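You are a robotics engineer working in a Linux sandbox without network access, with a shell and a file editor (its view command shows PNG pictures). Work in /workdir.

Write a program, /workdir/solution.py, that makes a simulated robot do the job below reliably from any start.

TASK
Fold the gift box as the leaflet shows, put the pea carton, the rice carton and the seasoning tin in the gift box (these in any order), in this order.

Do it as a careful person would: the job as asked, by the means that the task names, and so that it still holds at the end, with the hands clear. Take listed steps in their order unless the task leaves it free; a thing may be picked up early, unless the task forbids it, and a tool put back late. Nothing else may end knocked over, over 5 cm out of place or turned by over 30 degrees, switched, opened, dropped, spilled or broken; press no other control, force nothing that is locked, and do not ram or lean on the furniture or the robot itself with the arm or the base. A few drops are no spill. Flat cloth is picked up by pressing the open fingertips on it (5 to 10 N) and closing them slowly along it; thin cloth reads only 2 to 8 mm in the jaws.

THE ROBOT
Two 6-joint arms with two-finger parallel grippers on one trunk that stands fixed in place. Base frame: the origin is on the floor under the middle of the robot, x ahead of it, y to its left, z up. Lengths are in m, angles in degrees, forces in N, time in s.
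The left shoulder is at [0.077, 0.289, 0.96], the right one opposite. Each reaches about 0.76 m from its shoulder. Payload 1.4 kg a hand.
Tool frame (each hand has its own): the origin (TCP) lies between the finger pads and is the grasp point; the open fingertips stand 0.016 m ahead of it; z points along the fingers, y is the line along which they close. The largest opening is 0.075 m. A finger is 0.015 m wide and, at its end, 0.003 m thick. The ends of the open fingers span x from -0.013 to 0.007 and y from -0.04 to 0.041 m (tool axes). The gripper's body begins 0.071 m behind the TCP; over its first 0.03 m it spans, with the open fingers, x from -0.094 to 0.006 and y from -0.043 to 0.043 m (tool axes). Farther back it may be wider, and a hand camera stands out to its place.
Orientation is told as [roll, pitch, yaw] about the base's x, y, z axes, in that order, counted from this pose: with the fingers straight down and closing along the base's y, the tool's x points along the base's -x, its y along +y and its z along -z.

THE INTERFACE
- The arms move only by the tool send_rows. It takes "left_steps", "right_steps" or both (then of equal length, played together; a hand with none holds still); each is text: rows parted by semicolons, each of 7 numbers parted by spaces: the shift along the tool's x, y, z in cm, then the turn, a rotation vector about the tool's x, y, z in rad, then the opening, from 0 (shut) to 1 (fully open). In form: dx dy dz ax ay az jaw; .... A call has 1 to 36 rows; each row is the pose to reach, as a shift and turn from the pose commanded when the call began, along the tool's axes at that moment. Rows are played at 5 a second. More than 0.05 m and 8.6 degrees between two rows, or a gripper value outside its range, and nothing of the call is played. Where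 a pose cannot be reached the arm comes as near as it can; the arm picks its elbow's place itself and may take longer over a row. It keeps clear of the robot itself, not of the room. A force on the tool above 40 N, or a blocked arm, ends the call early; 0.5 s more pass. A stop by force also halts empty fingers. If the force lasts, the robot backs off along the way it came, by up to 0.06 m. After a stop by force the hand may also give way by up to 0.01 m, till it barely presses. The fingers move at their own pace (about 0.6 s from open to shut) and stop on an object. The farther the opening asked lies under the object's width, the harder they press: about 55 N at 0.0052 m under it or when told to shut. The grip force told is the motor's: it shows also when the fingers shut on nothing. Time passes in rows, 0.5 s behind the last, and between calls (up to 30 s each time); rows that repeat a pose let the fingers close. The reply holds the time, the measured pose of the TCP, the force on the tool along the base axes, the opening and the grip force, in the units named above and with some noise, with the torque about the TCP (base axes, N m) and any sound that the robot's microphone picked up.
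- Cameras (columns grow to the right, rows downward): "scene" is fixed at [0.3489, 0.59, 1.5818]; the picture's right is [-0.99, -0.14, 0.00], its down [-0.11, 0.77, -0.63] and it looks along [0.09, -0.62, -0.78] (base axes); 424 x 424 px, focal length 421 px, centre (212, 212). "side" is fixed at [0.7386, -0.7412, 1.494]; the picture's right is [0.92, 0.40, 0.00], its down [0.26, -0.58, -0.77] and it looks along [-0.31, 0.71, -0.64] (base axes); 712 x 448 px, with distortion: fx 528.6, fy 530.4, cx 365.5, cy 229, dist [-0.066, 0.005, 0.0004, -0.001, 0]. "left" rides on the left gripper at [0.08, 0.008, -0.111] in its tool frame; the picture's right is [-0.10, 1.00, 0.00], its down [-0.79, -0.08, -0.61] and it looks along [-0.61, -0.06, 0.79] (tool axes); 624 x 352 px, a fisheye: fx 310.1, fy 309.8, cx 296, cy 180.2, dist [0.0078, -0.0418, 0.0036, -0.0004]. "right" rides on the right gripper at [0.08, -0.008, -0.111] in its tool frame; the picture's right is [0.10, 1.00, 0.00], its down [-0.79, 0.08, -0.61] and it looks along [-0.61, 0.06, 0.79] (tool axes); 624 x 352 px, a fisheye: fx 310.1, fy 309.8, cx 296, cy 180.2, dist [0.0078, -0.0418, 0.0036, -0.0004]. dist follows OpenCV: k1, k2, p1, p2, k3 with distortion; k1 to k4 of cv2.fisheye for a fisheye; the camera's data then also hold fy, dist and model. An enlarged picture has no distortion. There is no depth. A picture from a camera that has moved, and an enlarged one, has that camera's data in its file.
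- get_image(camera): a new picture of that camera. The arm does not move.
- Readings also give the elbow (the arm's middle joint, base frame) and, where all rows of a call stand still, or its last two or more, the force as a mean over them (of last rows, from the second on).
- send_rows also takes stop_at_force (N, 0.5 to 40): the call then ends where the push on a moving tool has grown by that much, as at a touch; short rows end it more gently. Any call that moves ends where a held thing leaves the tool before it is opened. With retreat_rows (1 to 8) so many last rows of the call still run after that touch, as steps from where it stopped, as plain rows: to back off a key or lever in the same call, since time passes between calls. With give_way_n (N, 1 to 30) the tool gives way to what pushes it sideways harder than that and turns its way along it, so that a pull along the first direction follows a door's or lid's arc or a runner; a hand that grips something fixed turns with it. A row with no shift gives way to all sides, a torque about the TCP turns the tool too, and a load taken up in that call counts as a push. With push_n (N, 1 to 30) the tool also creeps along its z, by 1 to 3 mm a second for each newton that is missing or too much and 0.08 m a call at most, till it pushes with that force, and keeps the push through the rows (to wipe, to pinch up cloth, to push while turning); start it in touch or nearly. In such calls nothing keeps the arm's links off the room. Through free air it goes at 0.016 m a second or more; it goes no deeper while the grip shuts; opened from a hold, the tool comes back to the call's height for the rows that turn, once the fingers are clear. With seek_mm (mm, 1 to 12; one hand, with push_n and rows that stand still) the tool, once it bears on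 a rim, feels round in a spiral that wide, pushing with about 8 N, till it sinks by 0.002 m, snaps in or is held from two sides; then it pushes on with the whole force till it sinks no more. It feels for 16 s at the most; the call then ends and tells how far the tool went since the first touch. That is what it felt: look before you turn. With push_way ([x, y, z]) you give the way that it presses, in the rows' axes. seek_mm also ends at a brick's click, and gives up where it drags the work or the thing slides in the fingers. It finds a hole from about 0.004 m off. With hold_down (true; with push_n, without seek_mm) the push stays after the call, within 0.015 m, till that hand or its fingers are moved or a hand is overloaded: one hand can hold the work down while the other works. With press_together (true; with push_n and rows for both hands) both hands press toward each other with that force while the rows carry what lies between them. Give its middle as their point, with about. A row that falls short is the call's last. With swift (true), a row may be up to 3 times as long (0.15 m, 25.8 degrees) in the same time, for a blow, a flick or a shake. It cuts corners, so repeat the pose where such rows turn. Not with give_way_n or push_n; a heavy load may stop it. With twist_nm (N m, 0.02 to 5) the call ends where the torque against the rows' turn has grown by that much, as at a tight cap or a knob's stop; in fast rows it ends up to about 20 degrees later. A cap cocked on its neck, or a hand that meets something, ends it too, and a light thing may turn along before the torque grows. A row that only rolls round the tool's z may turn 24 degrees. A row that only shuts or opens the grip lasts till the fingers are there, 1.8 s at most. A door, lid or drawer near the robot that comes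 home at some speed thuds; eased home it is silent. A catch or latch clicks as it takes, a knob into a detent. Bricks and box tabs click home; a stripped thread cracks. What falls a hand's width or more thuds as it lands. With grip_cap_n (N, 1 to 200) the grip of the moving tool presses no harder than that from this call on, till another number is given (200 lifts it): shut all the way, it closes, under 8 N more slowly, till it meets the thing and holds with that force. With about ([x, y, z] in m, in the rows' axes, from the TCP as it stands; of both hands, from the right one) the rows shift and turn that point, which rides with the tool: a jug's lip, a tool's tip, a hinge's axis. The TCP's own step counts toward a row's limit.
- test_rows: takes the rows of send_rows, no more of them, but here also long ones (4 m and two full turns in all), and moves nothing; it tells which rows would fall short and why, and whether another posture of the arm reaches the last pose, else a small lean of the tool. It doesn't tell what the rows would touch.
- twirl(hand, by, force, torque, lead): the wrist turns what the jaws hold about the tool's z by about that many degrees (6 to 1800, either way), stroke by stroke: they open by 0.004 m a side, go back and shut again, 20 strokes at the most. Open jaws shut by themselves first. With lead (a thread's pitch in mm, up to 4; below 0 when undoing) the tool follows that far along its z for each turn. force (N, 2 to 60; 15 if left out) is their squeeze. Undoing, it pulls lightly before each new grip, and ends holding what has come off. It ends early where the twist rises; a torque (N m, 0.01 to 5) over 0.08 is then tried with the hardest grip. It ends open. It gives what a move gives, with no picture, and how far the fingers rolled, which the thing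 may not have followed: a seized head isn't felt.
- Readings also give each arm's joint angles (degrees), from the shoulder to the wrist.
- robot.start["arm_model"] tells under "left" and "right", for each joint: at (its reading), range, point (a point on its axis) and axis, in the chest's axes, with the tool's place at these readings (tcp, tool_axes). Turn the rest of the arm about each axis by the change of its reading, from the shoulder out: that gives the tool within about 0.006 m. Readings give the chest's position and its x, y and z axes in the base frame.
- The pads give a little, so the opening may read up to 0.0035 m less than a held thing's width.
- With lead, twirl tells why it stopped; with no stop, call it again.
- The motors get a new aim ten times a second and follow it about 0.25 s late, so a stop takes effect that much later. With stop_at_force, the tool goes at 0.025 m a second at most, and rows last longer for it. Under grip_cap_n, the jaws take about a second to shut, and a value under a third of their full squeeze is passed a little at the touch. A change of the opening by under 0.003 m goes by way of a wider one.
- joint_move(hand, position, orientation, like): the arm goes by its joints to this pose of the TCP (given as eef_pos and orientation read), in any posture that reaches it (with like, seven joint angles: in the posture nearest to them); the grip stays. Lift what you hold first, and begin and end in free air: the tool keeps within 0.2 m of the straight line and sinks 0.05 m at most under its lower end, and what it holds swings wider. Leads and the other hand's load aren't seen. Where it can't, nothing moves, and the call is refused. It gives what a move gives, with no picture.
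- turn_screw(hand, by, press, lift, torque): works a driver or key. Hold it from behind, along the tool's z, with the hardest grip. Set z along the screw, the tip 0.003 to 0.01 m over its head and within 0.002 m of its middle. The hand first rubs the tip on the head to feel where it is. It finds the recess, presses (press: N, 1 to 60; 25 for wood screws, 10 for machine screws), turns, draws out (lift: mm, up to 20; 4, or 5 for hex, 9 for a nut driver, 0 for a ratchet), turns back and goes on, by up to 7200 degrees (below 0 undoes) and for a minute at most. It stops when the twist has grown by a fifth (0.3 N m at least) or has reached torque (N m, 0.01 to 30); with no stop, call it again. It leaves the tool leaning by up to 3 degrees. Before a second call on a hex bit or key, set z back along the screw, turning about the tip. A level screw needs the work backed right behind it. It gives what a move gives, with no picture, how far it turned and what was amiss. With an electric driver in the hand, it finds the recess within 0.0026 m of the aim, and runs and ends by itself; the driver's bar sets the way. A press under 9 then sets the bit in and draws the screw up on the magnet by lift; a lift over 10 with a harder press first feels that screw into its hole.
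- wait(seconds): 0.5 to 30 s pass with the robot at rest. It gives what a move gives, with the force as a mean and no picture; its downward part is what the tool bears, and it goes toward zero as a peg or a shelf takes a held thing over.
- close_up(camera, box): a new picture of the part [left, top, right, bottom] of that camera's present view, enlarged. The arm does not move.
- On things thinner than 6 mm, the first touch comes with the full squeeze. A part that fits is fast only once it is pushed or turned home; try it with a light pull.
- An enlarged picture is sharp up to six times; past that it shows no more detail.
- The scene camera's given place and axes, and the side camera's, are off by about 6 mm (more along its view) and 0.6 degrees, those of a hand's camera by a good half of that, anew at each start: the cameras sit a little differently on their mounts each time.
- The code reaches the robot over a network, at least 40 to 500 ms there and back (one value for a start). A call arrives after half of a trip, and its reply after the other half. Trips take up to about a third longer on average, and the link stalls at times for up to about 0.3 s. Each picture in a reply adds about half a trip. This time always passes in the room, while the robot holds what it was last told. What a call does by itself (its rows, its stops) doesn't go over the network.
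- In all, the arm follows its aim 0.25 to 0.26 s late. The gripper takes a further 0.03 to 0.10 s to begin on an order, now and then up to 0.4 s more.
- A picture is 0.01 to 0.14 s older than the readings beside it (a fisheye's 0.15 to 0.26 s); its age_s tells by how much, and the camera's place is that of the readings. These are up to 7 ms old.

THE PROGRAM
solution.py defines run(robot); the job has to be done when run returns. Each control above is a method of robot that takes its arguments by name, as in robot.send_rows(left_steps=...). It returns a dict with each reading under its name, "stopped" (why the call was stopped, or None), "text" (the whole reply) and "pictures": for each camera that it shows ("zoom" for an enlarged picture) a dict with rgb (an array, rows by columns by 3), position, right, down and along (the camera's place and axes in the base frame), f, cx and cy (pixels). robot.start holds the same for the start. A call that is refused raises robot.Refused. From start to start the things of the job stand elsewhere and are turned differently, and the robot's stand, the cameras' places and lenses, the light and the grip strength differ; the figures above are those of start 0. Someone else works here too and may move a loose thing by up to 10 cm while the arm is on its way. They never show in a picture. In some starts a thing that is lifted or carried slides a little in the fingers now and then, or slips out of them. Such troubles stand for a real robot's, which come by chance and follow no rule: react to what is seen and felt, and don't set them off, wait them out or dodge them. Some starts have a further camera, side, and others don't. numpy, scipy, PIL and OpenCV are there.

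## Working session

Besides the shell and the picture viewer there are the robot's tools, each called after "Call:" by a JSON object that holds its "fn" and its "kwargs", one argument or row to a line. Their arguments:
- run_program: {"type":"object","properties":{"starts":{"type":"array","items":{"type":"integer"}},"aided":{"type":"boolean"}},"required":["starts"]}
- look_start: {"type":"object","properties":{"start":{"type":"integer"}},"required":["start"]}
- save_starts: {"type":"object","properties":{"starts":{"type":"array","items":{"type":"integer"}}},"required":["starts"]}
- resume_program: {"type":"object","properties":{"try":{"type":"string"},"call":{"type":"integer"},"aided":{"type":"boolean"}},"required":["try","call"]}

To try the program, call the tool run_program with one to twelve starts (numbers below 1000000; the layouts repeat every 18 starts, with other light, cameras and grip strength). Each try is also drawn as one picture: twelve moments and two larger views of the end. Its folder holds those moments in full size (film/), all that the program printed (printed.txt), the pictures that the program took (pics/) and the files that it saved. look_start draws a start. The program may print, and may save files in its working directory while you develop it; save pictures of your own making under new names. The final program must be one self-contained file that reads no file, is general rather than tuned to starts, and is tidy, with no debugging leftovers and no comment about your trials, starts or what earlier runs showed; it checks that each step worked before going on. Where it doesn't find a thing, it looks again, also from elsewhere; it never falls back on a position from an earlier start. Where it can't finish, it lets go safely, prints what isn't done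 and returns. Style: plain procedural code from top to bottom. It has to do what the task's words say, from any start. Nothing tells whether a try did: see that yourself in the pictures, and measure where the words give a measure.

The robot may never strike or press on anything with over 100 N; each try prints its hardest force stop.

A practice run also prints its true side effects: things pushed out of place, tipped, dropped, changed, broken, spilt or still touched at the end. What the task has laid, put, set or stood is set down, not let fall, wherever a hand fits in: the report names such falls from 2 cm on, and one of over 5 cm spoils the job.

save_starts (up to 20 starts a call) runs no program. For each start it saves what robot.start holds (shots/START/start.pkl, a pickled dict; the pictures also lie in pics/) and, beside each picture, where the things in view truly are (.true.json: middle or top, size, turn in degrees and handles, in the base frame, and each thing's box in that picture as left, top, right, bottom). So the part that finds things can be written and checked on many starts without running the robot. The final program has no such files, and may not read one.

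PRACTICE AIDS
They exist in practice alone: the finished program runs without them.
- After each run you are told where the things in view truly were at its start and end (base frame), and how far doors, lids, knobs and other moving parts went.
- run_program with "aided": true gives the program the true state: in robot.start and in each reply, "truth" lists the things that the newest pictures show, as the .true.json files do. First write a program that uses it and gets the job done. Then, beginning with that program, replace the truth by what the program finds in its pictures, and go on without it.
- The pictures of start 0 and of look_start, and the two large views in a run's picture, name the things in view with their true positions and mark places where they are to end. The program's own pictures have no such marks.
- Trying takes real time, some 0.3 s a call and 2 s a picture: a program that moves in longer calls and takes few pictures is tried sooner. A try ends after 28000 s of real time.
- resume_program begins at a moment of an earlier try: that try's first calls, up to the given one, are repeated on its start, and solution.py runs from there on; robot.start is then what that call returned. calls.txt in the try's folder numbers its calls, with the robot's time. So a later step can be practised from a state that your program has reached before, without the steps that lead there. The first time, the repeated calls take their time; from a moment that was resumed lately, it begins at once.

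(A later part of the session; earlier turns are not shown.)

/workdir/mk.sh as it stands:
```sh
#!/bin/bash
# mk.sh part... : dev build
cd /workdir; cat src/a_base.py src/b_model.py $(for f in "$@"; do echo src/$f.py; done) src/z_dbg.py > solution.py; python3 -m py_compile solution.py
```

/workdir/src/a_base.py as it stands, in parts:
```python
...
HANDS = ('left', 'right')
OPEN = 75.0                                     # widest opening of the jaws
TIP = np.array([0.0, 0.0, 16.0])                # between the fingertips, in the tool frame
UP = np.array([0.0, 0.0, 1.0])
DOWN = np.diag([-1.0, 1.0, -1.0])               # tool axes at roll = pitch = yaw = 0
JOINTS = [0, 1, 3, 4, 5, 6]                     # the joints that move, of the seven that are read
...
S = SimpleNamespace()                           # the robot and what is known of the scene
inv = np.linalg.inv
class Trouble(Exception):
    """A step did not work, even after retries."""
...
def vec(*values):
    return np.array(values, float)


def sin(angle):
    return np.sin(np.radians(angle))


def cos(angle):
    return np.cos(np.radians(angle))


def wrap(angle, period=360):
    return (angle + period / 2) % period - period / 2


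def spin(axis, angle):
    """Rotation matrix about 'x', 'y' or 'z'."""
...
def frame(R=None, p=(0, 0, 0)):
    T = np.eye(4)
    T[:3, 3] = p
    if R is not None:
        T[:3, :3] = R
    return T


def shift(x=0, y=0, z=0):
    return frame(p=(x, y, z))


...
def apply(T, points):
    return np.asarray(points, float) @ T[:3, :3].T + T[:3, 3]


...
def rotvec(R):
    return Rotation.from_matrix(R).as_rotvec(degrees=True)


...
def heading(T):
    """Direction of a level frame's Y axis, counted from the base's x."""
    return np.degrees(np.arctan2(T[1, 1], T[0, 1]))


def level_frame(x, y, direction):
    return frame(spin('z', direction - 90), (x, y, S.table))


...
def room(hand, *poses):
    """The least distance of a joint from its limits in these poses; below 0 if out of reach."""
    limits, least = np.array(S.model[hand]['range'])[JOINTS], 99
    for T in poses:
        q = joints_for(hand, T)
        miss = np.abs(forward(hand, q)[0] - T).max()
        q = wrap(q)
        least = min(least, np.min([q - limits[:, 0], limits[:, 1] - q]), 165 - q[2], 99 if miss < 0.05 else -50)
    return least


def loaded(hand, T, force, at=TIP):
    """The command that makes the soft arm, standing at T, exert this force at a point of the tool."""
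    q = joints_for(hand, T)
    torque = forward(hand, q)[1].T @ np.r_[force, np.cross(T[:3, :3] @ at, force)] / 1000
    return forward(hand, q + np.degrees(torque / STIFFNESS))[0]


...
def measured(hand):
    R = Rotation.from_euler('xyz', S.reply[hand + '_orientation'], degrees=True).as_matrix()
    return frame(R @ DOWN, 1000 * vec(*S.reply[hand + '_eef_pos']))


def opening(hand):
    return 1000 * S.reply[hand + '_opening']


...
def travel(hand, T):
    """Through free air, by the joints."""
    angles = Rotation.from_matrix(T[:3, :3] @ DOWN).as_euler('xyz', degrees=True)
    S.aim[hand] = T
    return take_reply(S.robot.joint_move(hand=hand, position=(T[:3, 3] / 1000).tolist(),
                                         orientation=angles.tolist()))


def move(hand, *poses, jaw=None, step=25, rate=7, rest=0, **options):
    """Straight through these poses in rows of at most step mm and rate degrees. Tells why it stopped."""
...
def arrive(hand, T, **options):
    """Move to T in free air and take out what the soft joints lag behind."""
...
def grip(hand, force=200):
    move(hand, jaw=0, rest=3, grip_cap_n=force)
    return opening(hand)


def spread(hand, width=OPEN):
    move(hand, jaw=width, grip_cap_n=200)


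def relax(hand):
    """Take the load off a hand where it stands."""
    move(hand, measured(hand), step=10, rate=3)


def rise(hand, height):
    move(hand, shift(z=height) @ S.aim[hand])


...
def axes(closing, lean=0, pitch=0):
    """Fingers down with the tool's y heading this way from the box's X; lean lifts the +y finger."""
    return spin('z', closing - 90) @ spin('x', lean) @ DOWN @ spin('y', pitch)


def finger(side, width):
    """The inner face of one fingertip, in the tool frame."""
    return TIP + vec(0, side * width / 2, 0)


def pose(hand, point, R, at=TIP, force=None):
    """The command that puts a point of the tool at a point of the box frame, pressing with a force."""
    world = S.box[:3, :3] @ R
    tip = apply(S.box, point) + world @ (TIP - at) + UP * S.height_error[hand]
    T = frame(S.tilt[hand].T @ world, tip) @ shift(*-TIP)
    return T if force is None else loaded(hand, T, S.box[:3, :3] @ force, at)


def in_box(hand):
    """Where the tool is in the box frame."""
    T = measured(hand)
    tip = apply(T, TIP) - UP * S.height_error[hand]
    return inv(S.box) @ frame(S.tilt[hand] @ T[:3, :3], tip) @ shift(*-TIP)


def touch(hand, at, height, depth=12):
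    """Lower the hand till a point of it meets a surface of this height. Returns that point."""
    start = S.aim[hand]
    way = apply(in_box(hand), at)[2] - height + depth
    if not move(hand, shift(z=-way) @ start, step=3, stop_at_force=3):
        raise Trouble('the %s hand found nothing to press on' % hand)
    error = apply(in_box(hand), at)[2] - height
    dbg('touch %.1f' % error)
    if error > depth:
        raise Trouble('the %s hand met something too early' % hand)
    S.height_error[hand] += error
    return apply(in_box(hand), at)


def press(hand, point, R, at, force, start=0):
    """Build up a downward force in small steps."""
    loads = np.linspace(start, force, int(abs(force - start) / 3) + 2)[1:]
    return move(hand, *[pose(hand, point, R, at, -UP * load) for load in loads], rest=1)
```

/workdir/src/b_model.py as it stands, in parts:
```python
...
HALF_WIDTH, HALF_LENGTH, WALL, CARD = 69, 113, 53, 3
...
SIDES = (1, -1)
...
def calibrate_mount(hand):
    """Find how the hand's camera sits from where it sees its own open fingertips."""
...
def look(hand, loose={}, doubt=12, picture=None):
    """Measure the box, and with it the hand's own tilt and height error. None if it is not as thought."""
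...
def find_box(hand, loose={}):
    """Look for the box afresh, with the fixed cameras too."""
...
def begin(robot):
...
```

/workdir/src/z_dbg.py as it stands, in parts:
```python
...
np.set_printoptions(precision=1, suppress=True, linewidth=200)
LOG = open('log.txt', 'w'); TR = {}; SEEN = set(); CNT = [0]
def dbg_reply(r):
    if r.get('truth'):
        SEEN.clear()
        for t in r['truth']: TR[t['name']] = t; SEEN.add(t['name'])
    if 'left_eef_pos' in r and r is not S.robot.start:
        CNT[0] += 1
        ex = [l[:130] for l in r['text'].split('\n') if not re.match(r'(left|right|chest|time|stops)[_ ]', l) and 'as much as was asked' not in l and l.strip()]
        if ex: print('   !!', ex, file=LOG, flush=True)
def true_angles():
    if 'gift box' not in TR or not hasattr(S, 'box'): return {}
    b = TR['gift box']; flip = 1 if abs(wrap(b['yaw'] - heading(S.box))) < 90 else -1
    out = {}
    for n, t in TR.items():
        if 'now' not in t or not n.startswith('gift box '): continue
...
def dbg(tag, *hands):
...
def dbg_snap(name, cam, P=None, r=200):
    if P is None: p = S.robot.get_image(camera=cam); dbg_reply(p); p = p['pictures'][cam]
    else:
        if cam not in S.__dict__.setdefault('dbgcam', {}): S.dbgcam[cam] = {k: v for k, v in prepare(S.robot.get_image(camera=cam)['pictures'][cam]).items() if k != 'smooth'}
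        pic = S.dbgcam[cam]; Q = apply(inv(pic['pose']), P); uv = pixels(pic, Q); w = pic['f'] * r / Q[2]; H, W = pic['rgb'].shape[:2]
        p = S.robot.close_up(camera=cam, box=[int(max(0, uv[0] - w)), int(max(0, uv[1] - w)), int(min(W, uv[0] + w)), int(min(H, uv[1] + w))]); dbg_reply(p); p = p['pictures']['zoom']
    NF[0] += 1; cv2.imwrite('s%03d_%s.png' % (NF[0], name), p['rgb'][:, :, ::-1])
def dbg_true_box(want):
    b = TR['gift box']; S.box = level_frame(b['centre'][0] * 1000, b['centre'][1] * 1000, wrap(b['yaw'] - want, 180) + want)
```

```bash
cd /workdir && sed -i 's/, 165 - q\[2\], 99 if/, 99 if/' src/a_base.py && cat > src/c_drag.py <<'E'


# ---------------------------------------------------------------- sliding the flat blank

def between(start, goal, share):
    return level_frame(*(start[:2, 3] + share * (goal[:2, 3] - start[:2, 3])),
                       heading(start) + share * wrap(heading(goal) - heading(start)))


def drag(hand, goal, load=12):
    """Press both fingertips on the flat card where an ear meets its wall, and slide the box to a pose."""
    start = S.box
    grasps = [(vec(95 * s, 128 * e, CARD), axes(closing)) for s in SIDES for e in SIDES for closing in (90, -90)]
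    spot, R = max(grasps, key=lambda grasp: room(hand, *[between(start, goal, share) @ frame(grasp[1], grasp[0] + TIP)
                                                        for share in (0, 0.5, 1)]))
    travel(hand, pose(hand, spot + UP * 100, R))
    look(hand)
    arrive(hand, pose(hand, spot + UP * 12, R), jaw=OPEN)
    spot = touch(hand, TIP, CARD)
    press(hand, spot, R, TIP, load)
    start = S.box
    count = int(max(np.linalg.norm(goal - start) / 12, abs(wrap(heading(goal) - heading(start))) / 4)) + 1
    for first in range(0, count, 8):
        S.height_error[hand] += apply(in_box(hand), TIP)[2] - CARD
        path = []
        for k in range(first + 1, min(first + 8, count) + 1):
            before = apply(S.box, spot)
            S.box = between(start, goal, k / count)
            ahead = spot - apply(inv(S.box), before)
            path.append(pose(hand, spot, R, TIP, load * (0.25 * ahead / np.linalg.norm(ahead) - UP)))
        move(hand, *path)
        dbg('drag', hand)
    relax(hand)
    rise(hand, 90)
E
cat > src/x1.py <<'E'


def trial(hand, s, gap=5, share=0.25, pitch=0, cap=7, load=22, yaw=0, Y=0):
    R = lambda lean: axes(180 + yaw, -s * lean, pitch)
    O = finger(-s, OPEN)
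    E = lambda: vec(s * (122 + gap), Y, 0)
    travel(hand, pose(hand, E() + UP * 60, R(-2.3), O))
    look(hand, {('wall', s): 3})
    arrive(hand, pose(hand, E() + UP * 10, R(-2.3), O), jaw=OPEN)
    touch(hand, O, 0)
    at = finger(s, OPEN * (1 - 2 * share))
    press(hand, apply(in_box(hand), at), R(-2.3), at, load)
    o = grip(hand, cap)
    I = finger(s, o); P = apply(in_box(hand), I); best = 0; out = []
    dbg('s%d gap %d share %.2f pitch %d yaw %d cap %d' % (s, gap, share, pitch, yaw, cap), hand)
    for lean in np.arange(0, 12, 1.5):
        move(hand, pose(hand, P, R(lean), I, -UP * load))
        out.append('%.0f(%.0f)' % (true_angles()['wall', s][0], S.reply[hand + '_finger_force']))
        if opening(hand) < o - 5 or true_angles()['wall', s][0] > 12: break
    dbg('    ' + ' '.join(out))
    spread(hand); relax(hand); rise(hand, 50)


def run(robot):
    begin(robot); dbg_true_box(90)
    travel('right', frame(DOWN, (250, -350, 980)))
    h = 'left'
    travel(h, pose(h, (0, 0, 150), axes(90))); calibrate_mount(h); look(h)
    for k in range(3):
        drag(h, level_frame(300, 330, 5))
        travel(h, frame(DOWN, (280, 300, 950))); find_box(h); dbg('turned %s %.0f' % (S.box[:2, 3], heading(S.box)), h)
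        if abs(heading(S.box)) < 25: break
    for s, kw in ((1, {}), (-1, {}), (1, dict(gap=16)), (-1, dict(gap=16)), (1, dict(share=0.5)), (1, dict(pitch=8)), (1, dict(pitch=-8)), (1, dict(yaw=15)), (1, dict(yaw=-15))):
        trial(h, s, **kw)
    dbg_snap('end', 'side')
E
./mk.sh c_drag x1
```

```text
(no output)
```

Call:
{"fn": "run_program", "kwargs": {
  "starts": [14],
  "aided": true
}}

```text
start 14: the program crashed; ended at 131 s after 96 calls; force stops 0; side effects: none; picture: runs/024_start14/film.png
truly, at the start (base frame, m): gift box middle [0.41, 0.142, 0.741], turned -94.0 degrees; pea carton middle [0.53, -0.313, 0.772], turned -153.0 degrees; gift box inside top [0.414, 0.142, 0.743], turned -94.0 degrees; rice carton middle [0.492, -0.238, 0.772], turned -153.0 degrees; seasoning tin middle [0.615, -0.223, 0.772], turned 117.0 degrees; gift box front wall middle [0.314, 0.149, 0.741], turned to 0.0 degrees (shut 90.0, open 0.0); gift box right front ear middle [0.306, 0.008, 0.741], turned to 0.0 degrees (shut 90.0, open 0.0); gift box right outer wall middle [0.401, 0.003, 0.741], turned to 0.0 degrees (shut 90.0, open 0.0); gift box right wall top middle [0.399, -0.027, 0.741], turned to 0.0 degrees (shut 90.0, open 0.0); gift box right inner wall middle [0.397, -0.056, 0.741], turned to 0.0 degrees (shut 90.0, open 0.0); gift box back wall middle [0.505, 0.136, 0.741], turned to 0.0 degrees (shut 90.0, open 0.0); gift box right back ear middle [0.495, -0.004, 0.741], turned to 0.0 degrees (shut 90.0, open 0.0); gift box left front ear middle [0.325, 0.289, 0.741], turned to 0.0 degrees (shut 90.0, open 0.0); gift box left outer wall middle [0.419, 0.282, 0.741], turned to 0.0 degrees (shut 90.0, open 0.0); gift box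 left wall top middle [0.421, 0.312, 0.741], turned to 0.0 degrees (shut 90.0, open 0.0); gift box left back ear middle [0.513, 0.277, 0.741], turned to 0.0 degrees (shut 90.0, open 0.0)
truly, at the end (base frame, m): gift box middle [0.302, 0.251, 0.741], turned -163.0 degrees; pea carton middle [0.53, -0.313, 0.772], turned -153.0 degrees; gift box inside top [0.304, 0.248, 0.743], turned -163.0 degrees; rice carton middle [0.492, -0.238, 0.772], turned -153.0 degrees; seasoning tin middle [0.615, -0.223, 0.772], turned 117.0 degrees; gift box front wall middle [0.274, 0.343, 0.741], turned to -0.0 degrees (shut 90.0, open 0.0); gift box right front ear middle [0.14, 0.299, 0.742], turned to 0.4 degrees (shut 90.0, open 0.0); gift box left front ear middle [0.408, 0.384, 0.742], turned to 0.4 degrees (shut 90.0, open 0.0); gift box right outer wall middle [0.169, 0.209, 0.742], turned to 0.2 degrees (shut 90.0, open 0.0); gift box left outer wall middle [0.436, 0.293, 0.742], turned to 0.0 degrees (shut 90.0, open 0.0); gift box right wall top middle [0.14, 0.201, 0.742], turned to 0.0 degrees (shut 90.0, open 0.0); gift box left wall top middle [0.464, 0.302, 0.742], turned to 0.0 degrees (shut 90.0, open 0.0); gift box back wall middle [0.331, 0.16, 0.742], turned to 0.2 degrees (shut 90.0, open 0.0); gift box right inner wall middle [0.112, 0.192, 0.742], turned to 0.0 degrees (shut 90.0, open 0.0); gift box left inner wall middle [0.492, 0.311, 0.742], turned to 0.0 degrees (shut 90.0, open 0.0); gift box right back ear middle [0.196, 0.119, 0.742], turned to 0.2 degrees (shut 90.0, open 0.0)
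truly, parts that move: gift box front wall turns from 90 (shut) to 0 (open) degrees: 0 at the start, -0.1 to 0.1 on the way, -0 at the end; gift box right front ear turns from 90 (shut) to 0 (open) degrees: 0 at the start, 0 to 0.4 on the way, 0.4 at the end; gift box right outer wall turns from 90 (shut) to 0 (open) degrees: 0 at the start, 0 to 0.2 on the way, 0.2 at the end; gift box right wall top turns from 90 (shut) to 0 (open) degrees: 0 at the start, 0 to 0 on the way, 0 at the end; gift box right inner wall turns from 90 (shut) to 0 (open) degrees: 0 at the start, 0 to 0 on the way, 0 at the end; gift box back wall turns from 90 (shut) to 0 (open) degrees: 0 at the start, -0.1 to 8.1 on the way, 0.2 at the end; gift box right back ear turns from 90 (shut) to 0 (open) degrees: 0 at the start, 0 to 0.3 on the way, 0.2 at the end; gift box left front ear turns from 90 (shut) to 0 (open) degrees: 0 at the start, 0 to 0.5 on the way, 0.4 at the end
Traceback (most recent call last):
  File "solution.py", line 629, in run
    trial(h, s, **kw)
    ~~~~~^^^^^^^^^^^^
  File "solution.py", line 605, in trial
    touch(hand, O, 0)
    ~~~~~^^^^^^^^^^^^
  File "solution.py", line 261, in touch
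    raise Trouble('the %s hand found nothing to press on' % hand)
<run_path>.Trouble: the left hand found nothing to press on
```

```bash
cd /workdir; cat $(ls -d runs/* | tail -1)/log.txt
```

```text
   2 mount left [-2.4 -4.1  4.7] [-0.2  0.3  0.1 -0.4]
   2 fit1 160/1 d[-2.2 -7.5  0.5 -2.8 -0.6  1. ] sd[1.4 2.  0.4] 
   4 fit2 109/0 d[ 7.4  4.1  1.5 -0.1 -0.6 -0.5] sd[1.7 1.5 1.6] 
   8 touch 10.2
  12 drag | l tip [ 75.8 124.9   0.8] lean -0.2 F [-2.  1. 10.] o75.1 g0 | box [399, 163, 742] h78 t0 
  15 drag | l tip [ 89.4 131.8   3. ] lean 0.3 F [ 1.  7. 12.] o74.5 g0 | box [363, 178, 741] h65 t0 
  16 drag | l tip [ 99.2 131.    3.9] lean 0.3 F [ 1.  6. 12.] o74.5 g0 | box [322, 184, 741] h63 t0 
  21 fit3 205/0 d[-6.2 14.9  3.4  0.5 -0.4 -4.4] sd[0.9 1.5 1.2] 
  21 turned [323.9 182.7] 64 | l tip [-90.3  85.2 192.6] lean 2.1 F [ 3.  0. -0.] o75.1 g0 | box [320, 185, 741] h63 t0 
  23 fit4 105/0 d[-1.1 -2.   0.4 -0.   0.1 -0.4] sd[1.7 1.7 1.6] 
  28 touch -1.4
  32 drag | l tip [ 77.6 125.5   1.8] lean -0.4 F [-1.  5. 11.] o75.1 g0 | box [312, 213, 742] h53 t0 
  34 drag | l tip [ 92.1 129.5   4. ] lean -0.0 F [ 2.  5. 13.] o74.5 g0 | box [285, 246, 742] h38 t0 
  39 fit5 161/0 d[-0.7  5.3  3.3 -0.2 -0.4  2.4] sd[1.6 3.1 1.3] 
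  39 turned [287.4 245.1] 38 | l tip [-46.2  28.7 194. ] lean 2.4 F [1. 1. 2.] o75.1 g0 | box [285, 246, 741] h38 t0 
  41 fit6 102/1 d[-0.9 -3.3  0.4  0.   0.1 -0.1] sd[1.6 2.1 1.6] 
  46 touch -0.1
  50 drag | l tip [ 88.5 123.7   2.4] lean -0.9 F [ 1.  2. 10.] o74.8 g0 | box [285, 295, 741] h21 t0 
  51 drag | l tip [ 89.2 124.8   2.9] lean -0.7 F [-0.  4. 15.] o74.8 g0 | box [285, 303, 742] h18 t0 
  56 fit7 145/0 d[-1.2  8.4  2.9 -0.  -0.2  2.7] sd[2.8 2.8 0.8] 
  56 turned [286.9 302.2] 19 | l tip [  0.6  -7.  193.9] lean 2.5 F [1. 1. 1.] o75.1 g0 | box [285, 304, 742] h18 t0 
  57 fit8 127/0 d[-1.8 -5.1 -0.3 -0.4  0.3  0. ] sd[2.7 0.6 1.6] w+ -0~2(-0)
  62 touch 1.4
  70 s1 gap 5 share 0.25 pitch 0 yaw 0 cap 7 | l tip [88.6 -0.8 -0.4] lean 2.5 F [ 1.  1. 18.] o72.8 g5 | box [286, 303, 741] h18 t0 
  76     1(6) 2(6) 4(5) 6(4) 8(5) 0(0)
  81 fit9 134/0 d[ 4.2 10.3  0.4  1.6 -1.  -0.4] sd[2.8 1.7 2. ] w- -0~2(0)
  85 touch 0.8
  93 s-1 gap 5 share 0.25 pitch 0 yaw 0 cap 7 | l tip [-97.5   1.4   1.8] lean -0.3 F [-1. -1.  6.] o0.0 g39 | box [293, 281, 742] h18 t0 
 100     -0(39) -0(39) -0(39) -0(38) -0(38) -0(39) -0(38) -0(38)
 104 fit10 10/129 d[-7.4 -3.  -2.4 -1.1  1.4 -0.2] sd[10.3 11.7  4.6] w+ -0~3(0)
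 108 touch 2.7
 117 s1 gap 16 share 0.25 pitch 0 yaw 0 cap 7 | l tip [110.4   1.1  -2.8] lean -0.7 F [ 0. -0. 16.] o35.7 g5 | box [304, 246, 741] h17 t0 
 121     0(5) 0(4) 0(8)
 126 fit11 43/89 d[-2.7 -2.1  6.4 -4.1 -2.4  1.8] sd[11.1  6.   4.4] w- -0~3(-0)
```

```bash
cd /workdir && python3 - <<'E'
p='src/z_dbg.py';s=open(p).read()
s=s.replace('''        CNT[0] += 1
''','''        CNT[0] += 1
        for h in HANDS:
            if not hasattr(S, 'aim'): break
            if h in LAST and np.abs(LAST[h] - np.r_[measured(h)[:3, 3], opening(h)]).max() < 0.6: continue
            LAST[h] = np.r_[measured(h)[:3, 3], opening(h)]
            D = S.aim[h][:3, 3] - measured(h)[:3, 3]
            print('%5.1f %s at %s rpy %s aim-at %s rot %s F %s M %s o%.1f g%.0f q %s' % (r['time_s'], h[0], measured(h)[:3, 3], vec(*r[h + '_orientation']), D, rotvec(S.aim[h][:3, :3] @ measured(h)[:3, :3].T), vec(*r[h + '_contact_force']), r[h + '_wrist_torque'], opening(h), r[h + '_finger_force'], vec(*r[h + '_joint angles'])[JOINTS].round()), file=LOG2, flush=True)
''').replace("LOG = open('log.txt', 'w');","LOG = open('log.txt', 'w'); LOG2 = open('moves.txt', 'w'); LAST = {};")
open(p,'w').write(s)
p='src/a_base.py';s=open(p).read()
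i=s.index('def touch(')
s=s[:i]+'''def press(hand, at, force):
    """Press straight down with a point of the tool, from the pose in which the hand now stands."""
    return move(hand, loaded(hand, measured(hand), -UP * force, at), step=6, rate=3, rest=1)


def land(hand, point, R, force, at=TIP):
    """Set both fingertips down, the point between them here, and let the wrist settle on them."""
    arrive(hand, pose(hand, point + UP * 10, R))
    move(hand, pose(hand, point, R), pose(hand, point, R, force=-UP * force), step=6, rate=3)
    dbg('land', hand)
    press(hand, at, force)
    dbg('land2', hand)
    error = apply(in_box(hand), TIP)[2] - point[2]
    if abs(error) > 12:
        raise Trouble('the %s hand did not come down where it should' % hand)
    S.height_error[hand] += error
    return in_box(hand)
'''
s=s.replace("move(hand, jaw=0, rest=3, grip_cap_n=force)","move(hand, jaw=0, grip_cap_n=force)")
open(p,'w').write(s)
p='src/c_drag.py';s=open(p).read()
s=s.replace('''    arrive(hand, pose(hand, spot + UP * 12, R), jaw=OPEN)
    spot = touch(hand, TIP, CARD)
    press(hand, spot, R, TIP, load)
''','''    spread(hand)
    T = land(hand, spot, R, load)
    spot, R = apply(T, TIP), T[:3, :3]
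''').replace('load=12','load=20')
open(p,'w').write(s)
E
cat > src/x1.py <<'E'


def trial(hand, s, gap=5, share=0.25, pitch=0, cap=7, load=24, yaw=0, Y=0):
    R = axes(180 + yaw, s * 2.3, pitch)
    O = finger(-s, OPEN)
    E = lambda: vec(s * (122 + gap), Y, 0) + R @ (TIP - O)
    travel(hand, pose(hand, E() + UP * 70, R))
    if not look(hand, {('wall', s): 3}): find_box(hand); travel(hand, pose(hand, E() + UP * 70, R)); look(hand)
    land(hand, E(), R, load)
    press(hand, finger(s, OPEN * (1 - 2 * share)), load)
    dbg('share', hand)
    o = grip(hand, cap)
    I = finger(s, o); T = in_box(hand); P = apply(T, I); best = 0; out = []
    dbg('s%d gap %d share %.2f pitch %d yaw %d cap %d' % (s, gap, share, pitch, yaw, cap), hand)
    for lean in np.arange(2, 14, 2):
        if opening(hand) < 45 or true_angles()['wall', s][0] > 12: break
        move(hand, pose(hand, P, spin('y', -s * lean) @ T[:3, :3], I, -UP * load))
        out.append('%.0f(%.0f)' % (true_angles()['wall', s][0], S.reply[hand + '_finger_force']))
        if opening(hand) < o - 5: break
    dbg('    ' + ' '.join(out))
    spread(hand); relax(hand); rise(hand, 50)


def run(robot):
    begin(robot); dbg_true_box(90)
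    travel('right', frame(DOWN, (250, -350, 980)))
    h = 'left'
    travel(h, pose(h, (0, 0, 150), axes(90))); calibrate_mount(h); look(h)
    for k in range(3):
        drag(h, level_frame(300, 330, 5))
        travel(h, frame(DOWN, (280, 300, 950))); find_box(h); dbg('turned %s %.0f' % (S.box[:2, 3], heading(S.box)), h)
        if abs(heading(S.box)) < 25: break
    for s, kw in ((1, {}), (-1, {}), (1, dict(gap=16)), (-1, dict(gap=16)), (1, dict(share=0.5)), (1, dict(pitch=8)), (1, dict(pitch=-8))):
        trial(h, s, **kw)
E
./mk.sh c_drag x1
```

```text
(no output)
```

Call:
{"fn": "run_program", "kwargs": {
  "starts": [14],
  "aided": true
}}

```text
start 14: the program ran to its end; ended at 185 s after 130 calls; force stops 0; side effects: none; picture: runs/025_start14/film.png
truly, at the start (base frame, m): gift box middle [0.41, 0.142, 0.741], turned -94.0 degrees; pea carton middle [0.53, -0.313, 0.772], turned -153.0 degrees; gift box inside top [0.414, 0.142, 0.743], turned -94.0 degrees; rice carton middle [0.492, -0.238, 0.772], turned -153.0 degrees; seasoning tin middle [0.615, -0.223, 0.772], turned 117.0 degrees; gift box front wall middle [0.314, 0.149, 0.741], turned to 0.0 degrees (shut 90.0, open 0.0); gift box right front ear middle [0.306, 0.008, 0.741], turned to 0.0 degrees (shut 90.0, open 0.0); gift box right outer wall middle [0.401, 0.003, 0.741], turned to 0.0 degrees (shut 90.0, open 0.0); gift box right wall top middle [0.399, -0.027, 0.741], turned to 0.0 degrees (shut 90.0, open 0.0); gift box right inner wall middle [0.397, -0.056, 0.741], turned to 0.0 degrees (shut 90.0, open 0.0); gift box back wall middle [0.505, 0.136, 0.741], turned to 0.0 degrees (shut 90.0, open 0.0); gift box right back ear middle [0.495,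 -0.004, 0.741], turned to 0.0 degrees (shut 90.0, open 0.0); gift box left front ear middle [0.325, 0.289, 0.741], turned to 0.0 degrees (shut 90.0, open 0.0); gift box left outer wall middle [0.419, 0.282, 0.741], turned to 0.0 degrees (shut 90.0, open 0.0); gift box left wall top middle [0.421, 0.312, 0.741], turned to 0.0 degrees (shut 90.0, open 0.0); gift box left back ear middle [0.513, 0.277, 0.741], turned to 0.0 degrees (shut 90.0, open 0.0)
truly, at the end (base frame, m): gift box middle [0.286, 0.284, 0.741], turned -158.0 degrees; pea carton middle [0.53, -0.313, 0.772], turned -153.0 degrees; gift box inside top [0.287, 0.28, 0.743], turned -158.0 degrees; rice carton middle [0.492, -0.238, 0.772], turned -153.0 degrees; seasoning tin middle [0.615, -0.223, 0.772], turned 117.0 degrees; gift box back wall middle [0.322, 0.196, 0.742], turned to 0.1 degrees (shut 90.0, open 0.0); gift box right back ear middle [0.191, 0.143, 0.742], turned to 0.4 degrees (shut 90.0, open 0.0); gift box left back ear middle [0.452, 0.25, 0.742], turned to 0.1 degrees (shut 90.0, open 0.0); gift box right outer wall middle [0.156, 0.231, 0.742], turned to 0.4 degrees (shut 90.0, open 0.0); gift box left outer wall middle [0.415, 0.337, 0.742], turned to 0.0 degrees (shut 90.0, open 0.0); gift box front wall middle [0.249, 0.373, 0.741], turned to -0.0 degrees (shut 90.0, open 0.0); gift box right wall top middle [0.129, 0.22, 0.742], turned to -0.1 degrees (shut 90.0, open 0.0); gift box left wall top middle [0.443, 0.349, 0.742], turned to -0.0 degrees (shut 90.0, open 0.0); gift box right inner wall middle [0.101, 0.208, 0.742], turned to -0.0 degrees (shut 90.0, open 0.0); gift box left inner wall middle [0.47, 0.36, 0.742], turned to -0.0 degrees (shut 90.0, open 0.0);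 gift box right front ear middle [0.12, 0.318, 0.742], turned to 0.3 degrees (shut 90.0, open 0.0)
truly, parts that move: gift box front wall turns from 90 (shut) to 0 (open) degrees: 0 at the start, 0 to 0 on the way, -0 at the end; gift box right front ear turns from 90 (shut) to 0 (open) degrees: 0 at the start, 0 to 0.3 on the way, 0.3 at the end; gift box right outer wall turns from 90 (shut) to 0 (open) degrees: 0 at the start, 0 to 0.6 on the way, 0.4 at the end; gift box right wall top turns from 90 (shut) to 0 (open) degrees: 0 at the start, -0.1 to 0 on the way, -0.1 at the end; gift box right inner wall turns from 90 (shut) to 0 (open) degrees: 0 at the start, 0 to 0 on the way, -0 at the end; gift box back wall turns from 90 (shut) to 0 (open) degrees: 0 at the start, 0 to 11 on the way, 0.1 at the end; gift box right back ear turns from 90 (shut) to 0 (open) degrees: 0 at the start, 0 to 0.4 on the way, 0.4 at the end; gift box left front ear turns from 90 (shut) to 0 (open) degrees: 0 at the start, 0 to 0.1 on the way, 0.1 at the end
```

```bash
cd /workdir; cat $(ls -d runs/* | tail -1)/log.txt
```

```text
   2 mount left [-2.4 -4.1  4.7] [-0.2  0.3  0.1 -0.4]
   2 fit1 161/1 d[-2.1 -7.7  0.5 -2.8 -0.6  1. ] sd[1.4 1.9 0.4] 
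   4 fit2 108/2 d[ 5.3  4.   1.5  0.2 -0.7 -0.4] sd[1.7 1.5 1.6] 
  11 land | l tip [ 94.2 128.5  -3.5] lean 0.5 F [-3. -1. 17.] o74.8 g0 | box [410, 142, 742] h86 t0 
  12 land2 | l tip [ 94.3 129.   -3.9] lean 0.5 F [-1.  1. 19.] o74.8 g0 | box [410, 142, 742] h86 t0 
  15 drag | l tip [ 84.5 123.6   0.9] lean -0.5 F [ 3.  5. 20.] o75.1 g0 | box [371, 202, 742] h62 t0 
  17 drag | l tip [ 93.3 126.2   3.1] lean -0.6 F [ 3.  7. 19.] o74.5 g0 | box [329, 251, 742] h41 t0 
  19 drag | l tip [ 98.8 121.6   3. ] lean -1.5 F [ 4.  8. 20.] o74.5 g0 | box [280, 270, 742] h33 t0 
  24 fit3 154/0 d[-0.8  6.2  5.9 -0.1 -0.6  2.6] sd[1.9 3.7 1. ] 
  24 turned [281.4 269.9] 35 | l tip [-23.9  16.  194.5] lean 2.6 F [1. 1. 0.] o75.1 g0 | box [279, 270, 741] h34 t0 
  26 fit4 103/3 d[-1.7 -2.8 -0.4  0.3  0.4 -0.6] sd[1.6 2.1 1.7] 
  32 land | l tip [ 95.1 127.4  -0.5] lean -0.2 F [ 2.  1. 19.] o75.1 g0 | box [279, 270, 742] h34 t0 
  34 land2 | l tip [ 94.  128.1  -0.7] lean -0.2 F [ 0.  1. 18.] o75.1 g0 | box [279, 270, 742] h34 t0 
  36 drag | l tip [ 75.8 118.5   1.3] lean -1.4 F [-4.  4. 19.] o75.1 g0 | box [278, 300, 742] h22 t0 
  41 fit5 144/0 d[-2.2 12.   3.  -0.4 -0.4 -0.7] sd[2.5 3.1 0.8] 
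  41 turned [279.9 299.9] 23 | l tip [ -0.6   1.2 194.8] lean 3.1 F [1. 1. 0.] o75.1 g0 | box [278, 300, 742] h22 t0 
  43 fit6 126/0 d[-1.1 -6.   1.6 -0.1  0.4 -0.1] sd[2.7 0.8 1.7] w+ -0~2(-0)
  48 land | l tip [87.7  0.7 -0.9] lean 2.6 F [-1. -1. 22.] o74.8 g0 | box [278, 300, 741] h22 t0 
  49 land2 | l tip [87.6  0.9 -1. ] lean 2.6 F [ 0.  0. 24.] o74.8 g0 | box [278, 300, 741] h22 t0 
  50 share | l tip [87.9  1.   1.6] lean 2.4 F [ 0. -1. 24.] o74.8 g0 | box [278, 300, 741] h22 t0 
  56 s1 gap 5 share 0.25 pitch 0 yaw 0 cap 7 | l tip [87.8  1.   1.6] lean 2.4 F [ 0.  1. 24.] o72.8 g5 | box [279, 300, 741] h22 t0 
  59     0(5) 2(5) 1(0)
  64 fit7 134/0 d[ 3.5 11.2  2.5  1.4 -1.2 -0.2] sd[2.6 2.  2.1] w- 0~2(0)
  67 land | l tip [-89.   -0.1   3.1] lean -2.3 F [-0. -1.  0.] o75.1 g0 | box [279, 300, 741] h22 t0 
  68 land2 | l tip [-88.9  -0.1   3.3] lean -2.3 F [-1. -1. -1.] o75.1 g0 | box [279, 300, 741] h22 t0 
  70 share | l tip [-94.7   0.5   0.9] lean -0.4 F [0. 0. 1.] o75.1 g0 | box [279, 300, 741] h22 t0 
  75 s-1 gap 5 share 0.25 pitch 0 yaw 0 cap 7 | l tip [-97.3   0.4   1.6] lean 0.4 F [ 1. -1.  0.] o0.0 g28 | box [283, 289, 742] h22 t0 
  75     
  80 fit8 126/0 d[ -1.4 -21.    0.1  -1.5   1.6  -0.1] sd[2.8 0.8 1.8] w+ -0~2(1)
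  85 land | l tip [99.3  0.9 -1.6] lean 2.6 F [-1.  1. 21.] o74.8 g0 | box [282, 290, 742] h22 t0 
  86 land2 | l tip [98.8  1.6 -1.9] lean 2.5 F [-1. -0. 23.] o74.8 g0 | box [282, 290, 742] h22 t0 
  87 share | l tip [99.5  1.5  1.6] lean 2.3 F [-1. -0. 24.] o74.8 g0 | box [282, 290, 742] h22 t0 
  93 s1 gap 16 share 0.25 pitch 0 yaw 0 cap 7 | l tip [99.4  1.5  1.5] lean 2.4 F [ 0. -0. 23.] o72.5 g4 | box [283, 289, 742] h22 t0 
  94     1(6)
  99 fit9 136/0 d[ 5.3  9.9  2.8  1.8 -1.6 -0.1] sd[2.8 1.9 2.2] w- -0~2(-0)
 103 land | l tip [-100.9    0.7    3.6] lean -2.4 F [0. 0. 0.] o74.8 g0 | box [283, 289, 742] h22 t0 
 104 land2 | l tip [-101.4    0.4    3.9] lean -2.4 F [ 1.  1. -0.] o74.8 g0 | box [283, 289, 742] h22 t0 
 105 share | l tip [-109.4   -0.7    1.2] lean -0.1 F [-1.  0.  0.] o74.8 g0 | box [283, 289, 742] h22 t0 
 110 s-1 gap 16 share 0.25 pitch 0 yaw 0 cap 7 | l tip [-110.8   -0.8    1.5] lean 0.1 F [-0. -1.  0.] o0.0 g25 | box [283, 289, 742] h22 t0 
 110     
 115 fit10 126/0 d[ -4.4 -11.2  -1.2  -1.7   1.5  -0.1] sd[2.8 0.8 1.7] w+ 0~2(1)
 120 land | l tip [88.   0.4 -1.3] lean 2.6 F [-2. -0. 20.] o74.2 g0 | box [283, 289, 742] h22 t0 
 121 land2 | l tip [87.9  0.5 -1.5] lean 2.5 F [ 0. -0. 23.] o74.2 g0 | box [283, 289, 742] h22 t0 
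 122 share | l tip [87.6  0.7  1.5] lean 2.5 F [-1. -1. 23.] o74.2 g0 | box [283, 289, 742] h22 t0 
 128 s1 gap 5 share 0.50 pitch 0 yaw 0 cap 7 | l tip [88.4  1.1  1.2] lean 2.7 F [ 2.  1. 23.] o65.0 g6 | box [284, 287, 741] h22 t0 
 133     3(6) 4(5) 7(5) 10(4) 11(4) 0(0)
 139 fit11 116/0 d[-1.6  0.4  1.9  0.2  0.2  0.5] sd[3.1 0.7 2.2] w+ 0~2(0)
 144 land | l tip [89.1  2.1 -0.7] lean 2.3 F [-2. -1. 22.] o74.5 g0 | box [283, 289, 741] h22 t0 
 145 land2 | l tip [88.7  2.4 -0.8] lean 2.2 F [-1. -0. 23.] o74.5 g0 | box [283, 289, 741] h22 t0 
 146 share | l tip [89.4  2.2  1.5] lean 1.9 F [-1.  0. 24.] o74.5 g0 | box [283, 289, 741] h22 t0 
 152 s1 gap 5 share 0.25 pitch 8 yaw 0 cap 7 | l tip [88.8  3.   1.3] lean 2.0 F [-0. -0. 22.] o67.0 g5 | box [284, 287, 741] h22 t0 
 158     1(6) 3(6) 6(5) 8(5) 10(4) 0(0)
 163 fit12 130/0 d[ 4.4 -2.9  2.6  0.  -0.1 -0.4] sd[2.6 0.8 1.5] w+ 0~2(0)
 168 land | l tip [89.2 -0.4  0.6] lean 2.4 F [-3. -0. 23.] o74.2 g0 | box [285, 286, 741] h22 t0 
 169 land2 | l tip [89.2 -0.4  0.6] lean 2.4 F [-2.  0. 23.] o74.2 g0 | box [285, 286, 741] h22 t0 
 170 share | l tip [89.7 -0.2  1.5] lean 1.9 F [ 0.  1. 26.] o74.2 g0 | box [285, 286, 741] h22 t0 
 176 s1 gap 5 share 0.25 pitch -8 yaw 0 cap 7 | l tip [90.3 -0.2  1.5] lean 2.0 F [-0.  0. 23.] o69.6 g4 | box [286, 284, 741] h22 t0 
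 181     0(6) 3(5) 5(4) 7(5) 0(0)
```

```bash
cd /workdir && awk '$1>41 && $1<81' runs/025_start14/moves.txt
```

```text
 41.1 l at [280.9 300.8 949.2] rpy [ 0.3  0.5 -0.3] aim-at [-0.9 -0.8  0.8] rot [-0.3 -0.5  0.3] F [ 1.8 -0.8  0.3] M [0.0, -0.02, -0.04] o75.1 g0 q [  0.  -1. 112.  69.  90.  -0.]
 42.9 l at [318.  219.2 828.3] rpy [-1.3 -1.3 23.4] aim-at [-3.  -1.4 -2.4] rot [-0.   0.7 -0.1] F [-0.1  0.3  0.4] M [0.02, 0.05, -0.03] o75.1 g0 q [ 12.  16. 123.  39.  90.  35.]
 44.6 l at [315.4 213.3 770. ] rpy [-1.  -0.6 23.3] aim-at [-1.5 -1.6 -2.8] rot [-0.1  0.3 -0.1] F [ 0.6 -0.4 -0.6] M [0.02, 0.04, 0.0] o75.1 g0 q [ 13.  25. 127.  27.  90.  36.]
 45.5 l at [313.6 212.1 766.9] rpy [-0.9 -0.2 23.2] aim-at [-0.9 -1.7 -1.9] rot [-0.1  0.2 -0. ] F [-0.8  1.2  0.6] M [0.01, 0.01, 0.01] o75.1 g0 q [ 13.  26. 127.  26.  89.  36.]
 47.7 l at [313.8 213.5 754.8] rpy [-0.6 -0.6 23.2] aim-at [-11.4  12.5 -23.9] rot [ 3.8  1.3 -0.1] F [-1.1  0.6 21.5] M [-0.59, -0.24, 0.0] o74.8 g0 q [ 13.  28. 128.  24.  90.  36.]
 47.7 r at [ 251.3 -349.6  979.3] rpy [ 0.3 -0.1  0.1] aim-at [-1.3 -0.4  0.7] rot [-0.3  0.1 -0.1] F [ 0.5 -0.8 -0.1] M [0.03, -0.01, 0.0] o75.1 g0 q [-12.  -7. 111.  76.  90. -12.]
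 55.7 l at [314.  213.6 754.8] rpy [-0.8 -0.7 23.2] aim-at [ -4.5   5.9 -25.2] rot [ 1.7 -0.  -0. ] F [ 0.9  0.2 23.7] M [0.38, 0.28, 0.05] o72.8 g5 q [ 13.  28. 128.  23.  90.  36.]
 57.1 l at [313.4 215.9 755.9] rpy [-1.8 -1.2 23.2] aim-at [ -1.3  -0.6 -23.3] rot [-1.  -0.7 -0.2] F [ 2.1 -0.9 24. ] M [0.91, 0.41, 0.0] o68.7 g5 q [ 12.  26. 129.  22.  89.  36.]
 57.9 l at [313.4 216.7 757.2] rpy [-3.2 -1.  23.2] aim-at [ -4.6   1.6 -23.2] rot [-0.7 -0.5 -0.4] F [ 1.9 -1.  24. ] M [0.87, 0.45, -0.04] o68.7 g5 q [ 12.  26. 130.  21.  88.  35.]
 58.9 l at [312.7 218.8 758.4] rpy [-5.1 -1.1 23. ] aim-at [ -7.    2.4 -23.1] rot [-0.1  0.1 -0.3] F [ 1.3  0.  25.1] M [0.8, 0.43, -0.03] o65.5 g0 q [ 10.  25. 132.  20.  86.  33.]
 60.0 l at [314.2 215.8 759.5] rpy [-6.2 -1.1 23. ] aim-at [ -8.5   5.4 -24.2] rot [ 0.9  0.5 -0.3] F [ 0.5 -1.7 24.7] M [0.94, 0.41, -0.02] o74.8 g0 q [ 10.  25. 132.  19.  86.  34.]
 61.2 l at [314.6 214.5 762.1] rpy [-6.5 -1.  23. ] aim-at [-0.4  1.3 -2.6] rot [0.3 0.  0. ] F [ 1.1 -0.8  3.3] M [0.17, 0.08, -0.03] o74.8 g0 q [ 10.  24. 132.  20.  85.  34.]
 62.3 l at [310.7 215.8 807.1] rpy [-6.2 -0.6 22.9] aim-at [3.5 0.  2.4] rot [ 0.2 -0.5  0.1] F [ 0.8  0.3 -0.6] M [0.0, -0.03, -0.01] o75.1 g0 q [ 10.  16. 129.  31.  85.  33.]
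 63.5 l at [243.4 379.1 824.2] rpy [-4.9 -0.2 23.3] aim-at [-0.6 -1.7  0.4] rot [-0.6 -0.3 -0.1] F [ 0.4  0.7 -0.5] M [0.03, -0.01, 0.04] o75.1 g0 q [-27.   6. 137.  37.  85.  -3.]
 65.2 l at [248.9 388.7 769.6] rpy [-4.7 -2.3 23.2] aim-at [-2.4 -0.3 -2.4] rot [-0.2  0.4 -0.3] F [-0.5 -0.8  0.6] M [-0.02, 0.03, 0.0] o75.1 g0 q [-28.  16. 141.  21.  85.  -5.]
 66.0 l at [245.8 387.9 766.5] rpy [-4.7 -1.8 22.8] aim-at [-1.2  0.2 -1.2] rot [-0.1  0.2 -0. ] F [ 0.4 -0.5  0.5] M [-0.03, 0.01, 0.04] o75.1 g0 q [-28.  17. 141.  20.  85.  -5.]
 67.3 l at [246.7 387.9 758.8] rpy [-4.7 -1.7 22.7] aim-at [ -6.1   3.  -18.2] rot [ 1.6  0.4 -0.2] F [-0.8  0.1  0.4] M [0.01, 0.03, 0.01] o75.1 g0 q [-28.  19. 141.  18.  85.  -5.]
 69.6 l at [245.2 392.8 758.4] rpy [-2.8 -1.9 22.8] aim-at [ -6.2   5.  -16.3] rot [ 2.1  0.8 -0.6] F [ 0.5 -0.1  0.9] M [-0.05, 0.0, -0.04] o75.1 g0 q [-28.  19. 142.  18.  87.  -5.]
 75.2 l at [244.2 395.  759.1] rpy [-2.  -1.7 22.5] aim-at [ -5.2   2.8 -17. ] rot [ 1.5  0.4 -0.3] F [-0.5 -0.8  0.1] M [-0.01, 0.0, 0.01] o0.0 g28 q [-28.  19. 141.  19.  88.  -5.]
 76.5 l at [244.4 394.9 759.2] rpy [-2.1 -1.8 22.7] aim-at [ -5.4   2.9 -17.1] rot [ 1.5  0.5 -0.5] F [-0.3 -0.2  0.3] M [-0.01, -0.04, 0.01] o74.8 g0 q [-28.  19. 141.  19.  88.  -5.]
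 77.6 l at [247.9 392.3 775.4] rpy [-3.3 -1.5 23.1] aim-at [ -3.5   2.6 -16.2] rot [ 1.2  0.2 -0.4] F [ 0.2 -0.9 -1.2] M [-0.01, -0.04, -0.01] o74.8 g0 q [-28.  16. 140.  23.  87.  -5.]
 78.6 l at [247.5 391.6 823.8] rpy [-3.6 -1.2 23.2] aim-at [ -3.1   3.3 -14.6] rot [ 1.6  0.  -0.5] F [ 0.1 -0.3 -1.2] M [0.03, -0.01, 0.04] o74.8 g0 q [-28.   7. 136.  37.  86.  -5.]
 80.0 l at [322.2 212.  828.7] rpy [-0.8 -2.  23.3] aim-at [-1.2  0.1  0.4] rot [ 0.6  0.4 -0.3] F [-0.8  1.   0.3] M [-0.02, 0.02, -0.03] o74.8 g0 q [ 13.  16. 122.  40.  90.  37.]
```

```bash
cd /workdir
python3 - <<'E'
p='/workdir/src/z_dbg.py';s=open(p).read()
s=s.replace("""        if ex: print(""","""        for l in r['text'].split('\\n'):
            if 'as much as was asked' in l: print('      ', l[:200], file=LOG2)
        if ex: print(""")
open(p,'w').write(s)
E
cat > src/d_walls.py <<'E'


# ---------------------------------------------------------------- the long walls

def wall_axes(s, lean):
    """Jaws across a long wall, the hand leaning this far toward the middle of the box."""
    return axes(180, -s * lean)


def along_wall():
    """The place along the walls where the left arm works most freely."""
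    return np.clip(330 - S.box[0, 3], -50, 70)


def look_at_wall(hand, s, doubt):
    travel(hand, pose(hand, vec(s * 60, along_wall(), 125), wall_axes(s, 0)))
    if not look(hand, {('wall', s): doubt}) and not find_box(hand, {('wall', s): doubt}):
        dbg('LOST')
    return S.angles['wall', s]


def pinch_wall(hand, s, cap=16, load=28, tilt=42):
    """With one finger pinning the floor, draw the wall's edge up with the other, far enough to crease it."""
    R = wall_axes(s, -2.3)
    edge = HALF_WIDTH + WALL * cos(S.angles['wall', s])
    point = vec(s * (edge + 6 - OPEN / 2), along_wall(), CARD / 2)
    travel(hand, pose(hand, point + UP * 70, R))
    look(hand, {('wall', s): 3})
    land(hand, point, R, load, finger(s, 0.25 * OPEN))
    width = grip(hand, cap)
    dbg('pinch s%d cap %d' % (s, cap), hand)
    if width > 50:
        T, pin = in_box(hand), finger(s, width)
        force = vec(-3 * s, 0, -load)
        for lean in np.arange(0, tilt, 14):
            move(hand, *[pose(hand, apply(T, pin), spin('y', -s * (lean + k)) @ T[:3, :3], pin, force) for k in (7, 14)], rate=8.5)
            dbg('   tilt', hand)
            if opening(hand) < 30: break
    spread(hand)
    relax(hand)
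    move(hand, shift(z=40) @ S.aim[hand] @ shift(z=-30))


def fold_wall(hand, s, overfold):
    """Take a partly raised wall between the jaws and bend it over, past upright."""
    angle = S.angles['wall', s]
    lean = max(angle - 90, -45)
    R, hinge = wall_axes(s, lean), vec(s * HALF_WIDTH, along_wall(), CARD / 2)
    edge = hinge + WALL * vec(s * cos(angle), 0, sin(angle))
    depth = np.clip((edge[2] - 5) / cos(lean), 0, 30)
    width = 30
    at = TIP + vec(0, -s * 7, -depth)
    travel(hand, pose(hand, edge, R, at + UP * 60))
    spread(hand, width)
    arrive(hand, pose(hand, edge, R, at + UP * (depth + 10)))
    move(hand, pose(hand, edge, R, at), step=8)
    dbg('astride', hand)
    at = TIP + UP * (WALL - depth)
    move(hand, pose(hand, hinge, R, at), jaw=0, step=5, rest=3)
    dbg('gripped', hand)
    leans = np.linspace(lean, overfold - 90, int((overfold - 90 - lean) / 6) + 2)
    move(hand, *[pose(hand, hinge, wall_axes(s, a), at, -UP * 4) for a in leans], rest=1)
    dbg('over %d' % overfold, hand)
    move(hand, *[pose(hand, hinge, wall_axes(s, a), at, -UP * 2) for a in np.linspace(overfold - 90, overfold - 130, 7)])
    dbg('back', hand)
    spread(hand, 40)
    move(hand, measured(hand) @ shift(z=-60))
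    dbg('rest', hand)
E
cat > src/x1.py <<'E'


def probe(hand, T):
    D = inv(S.aim[hand]) @ T
    r = S.robot.test_rows(**{hand + '_steps': ' '.join('%.4f' % v for v in (*D[:3, 3] / 10, *np.radians(rotvec(D[:3, :3])), 1))})
    return r['text']


def run(robot):
    begin(robot); dbg_true_box(90)
    travel('right', frame(DOWN, (250, -350, 980)))
    h = 'left'
    travel(h, frame(DOWN, (330, 300, 830)))
    for yaw, y in ((0, 300), (0, 100), (0, 480), (45, 300), (90, 300)):
        for x in (270, 240, 210, 180):
            print(yaw, x, y, probe(h, frame(spin('z', yaw) @ DOWN, (x, y, 735)))[:300].replace('\n', ' | '), file=LOG2)
    travel(h, pose(h, (0, 0, 150), axes(90))); calibrate_mount(h); look(h)
    for k in range(3):
        drag(h, level_frame(300, 330, -10))
        travel(h, frame(DOWN, (280, 300, 950))); find_box(h); dbg('turned %s %.0f' % (S.box[:2, 3], heading(S.box)), h)
        if abs(heading(S.box)) < 25: break
    for s in SIDES:
        for k in range(4):
            pinch_wall(h, s)
            S.angles['wall', s] += 10
            if look_at_wall(h, s, 12) > 18: break
        else: continue
        for over in (100, 115, 128, 138):
            fold_wall(h, s, over)
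            S.angles['wall', s] = over - 42
            if look_at_wall(h, s, 12) > 86: break
    dbg_snap('end', 'side')
E
./mk.sh c_drag d_walls x1
```

```text
(no output)
```

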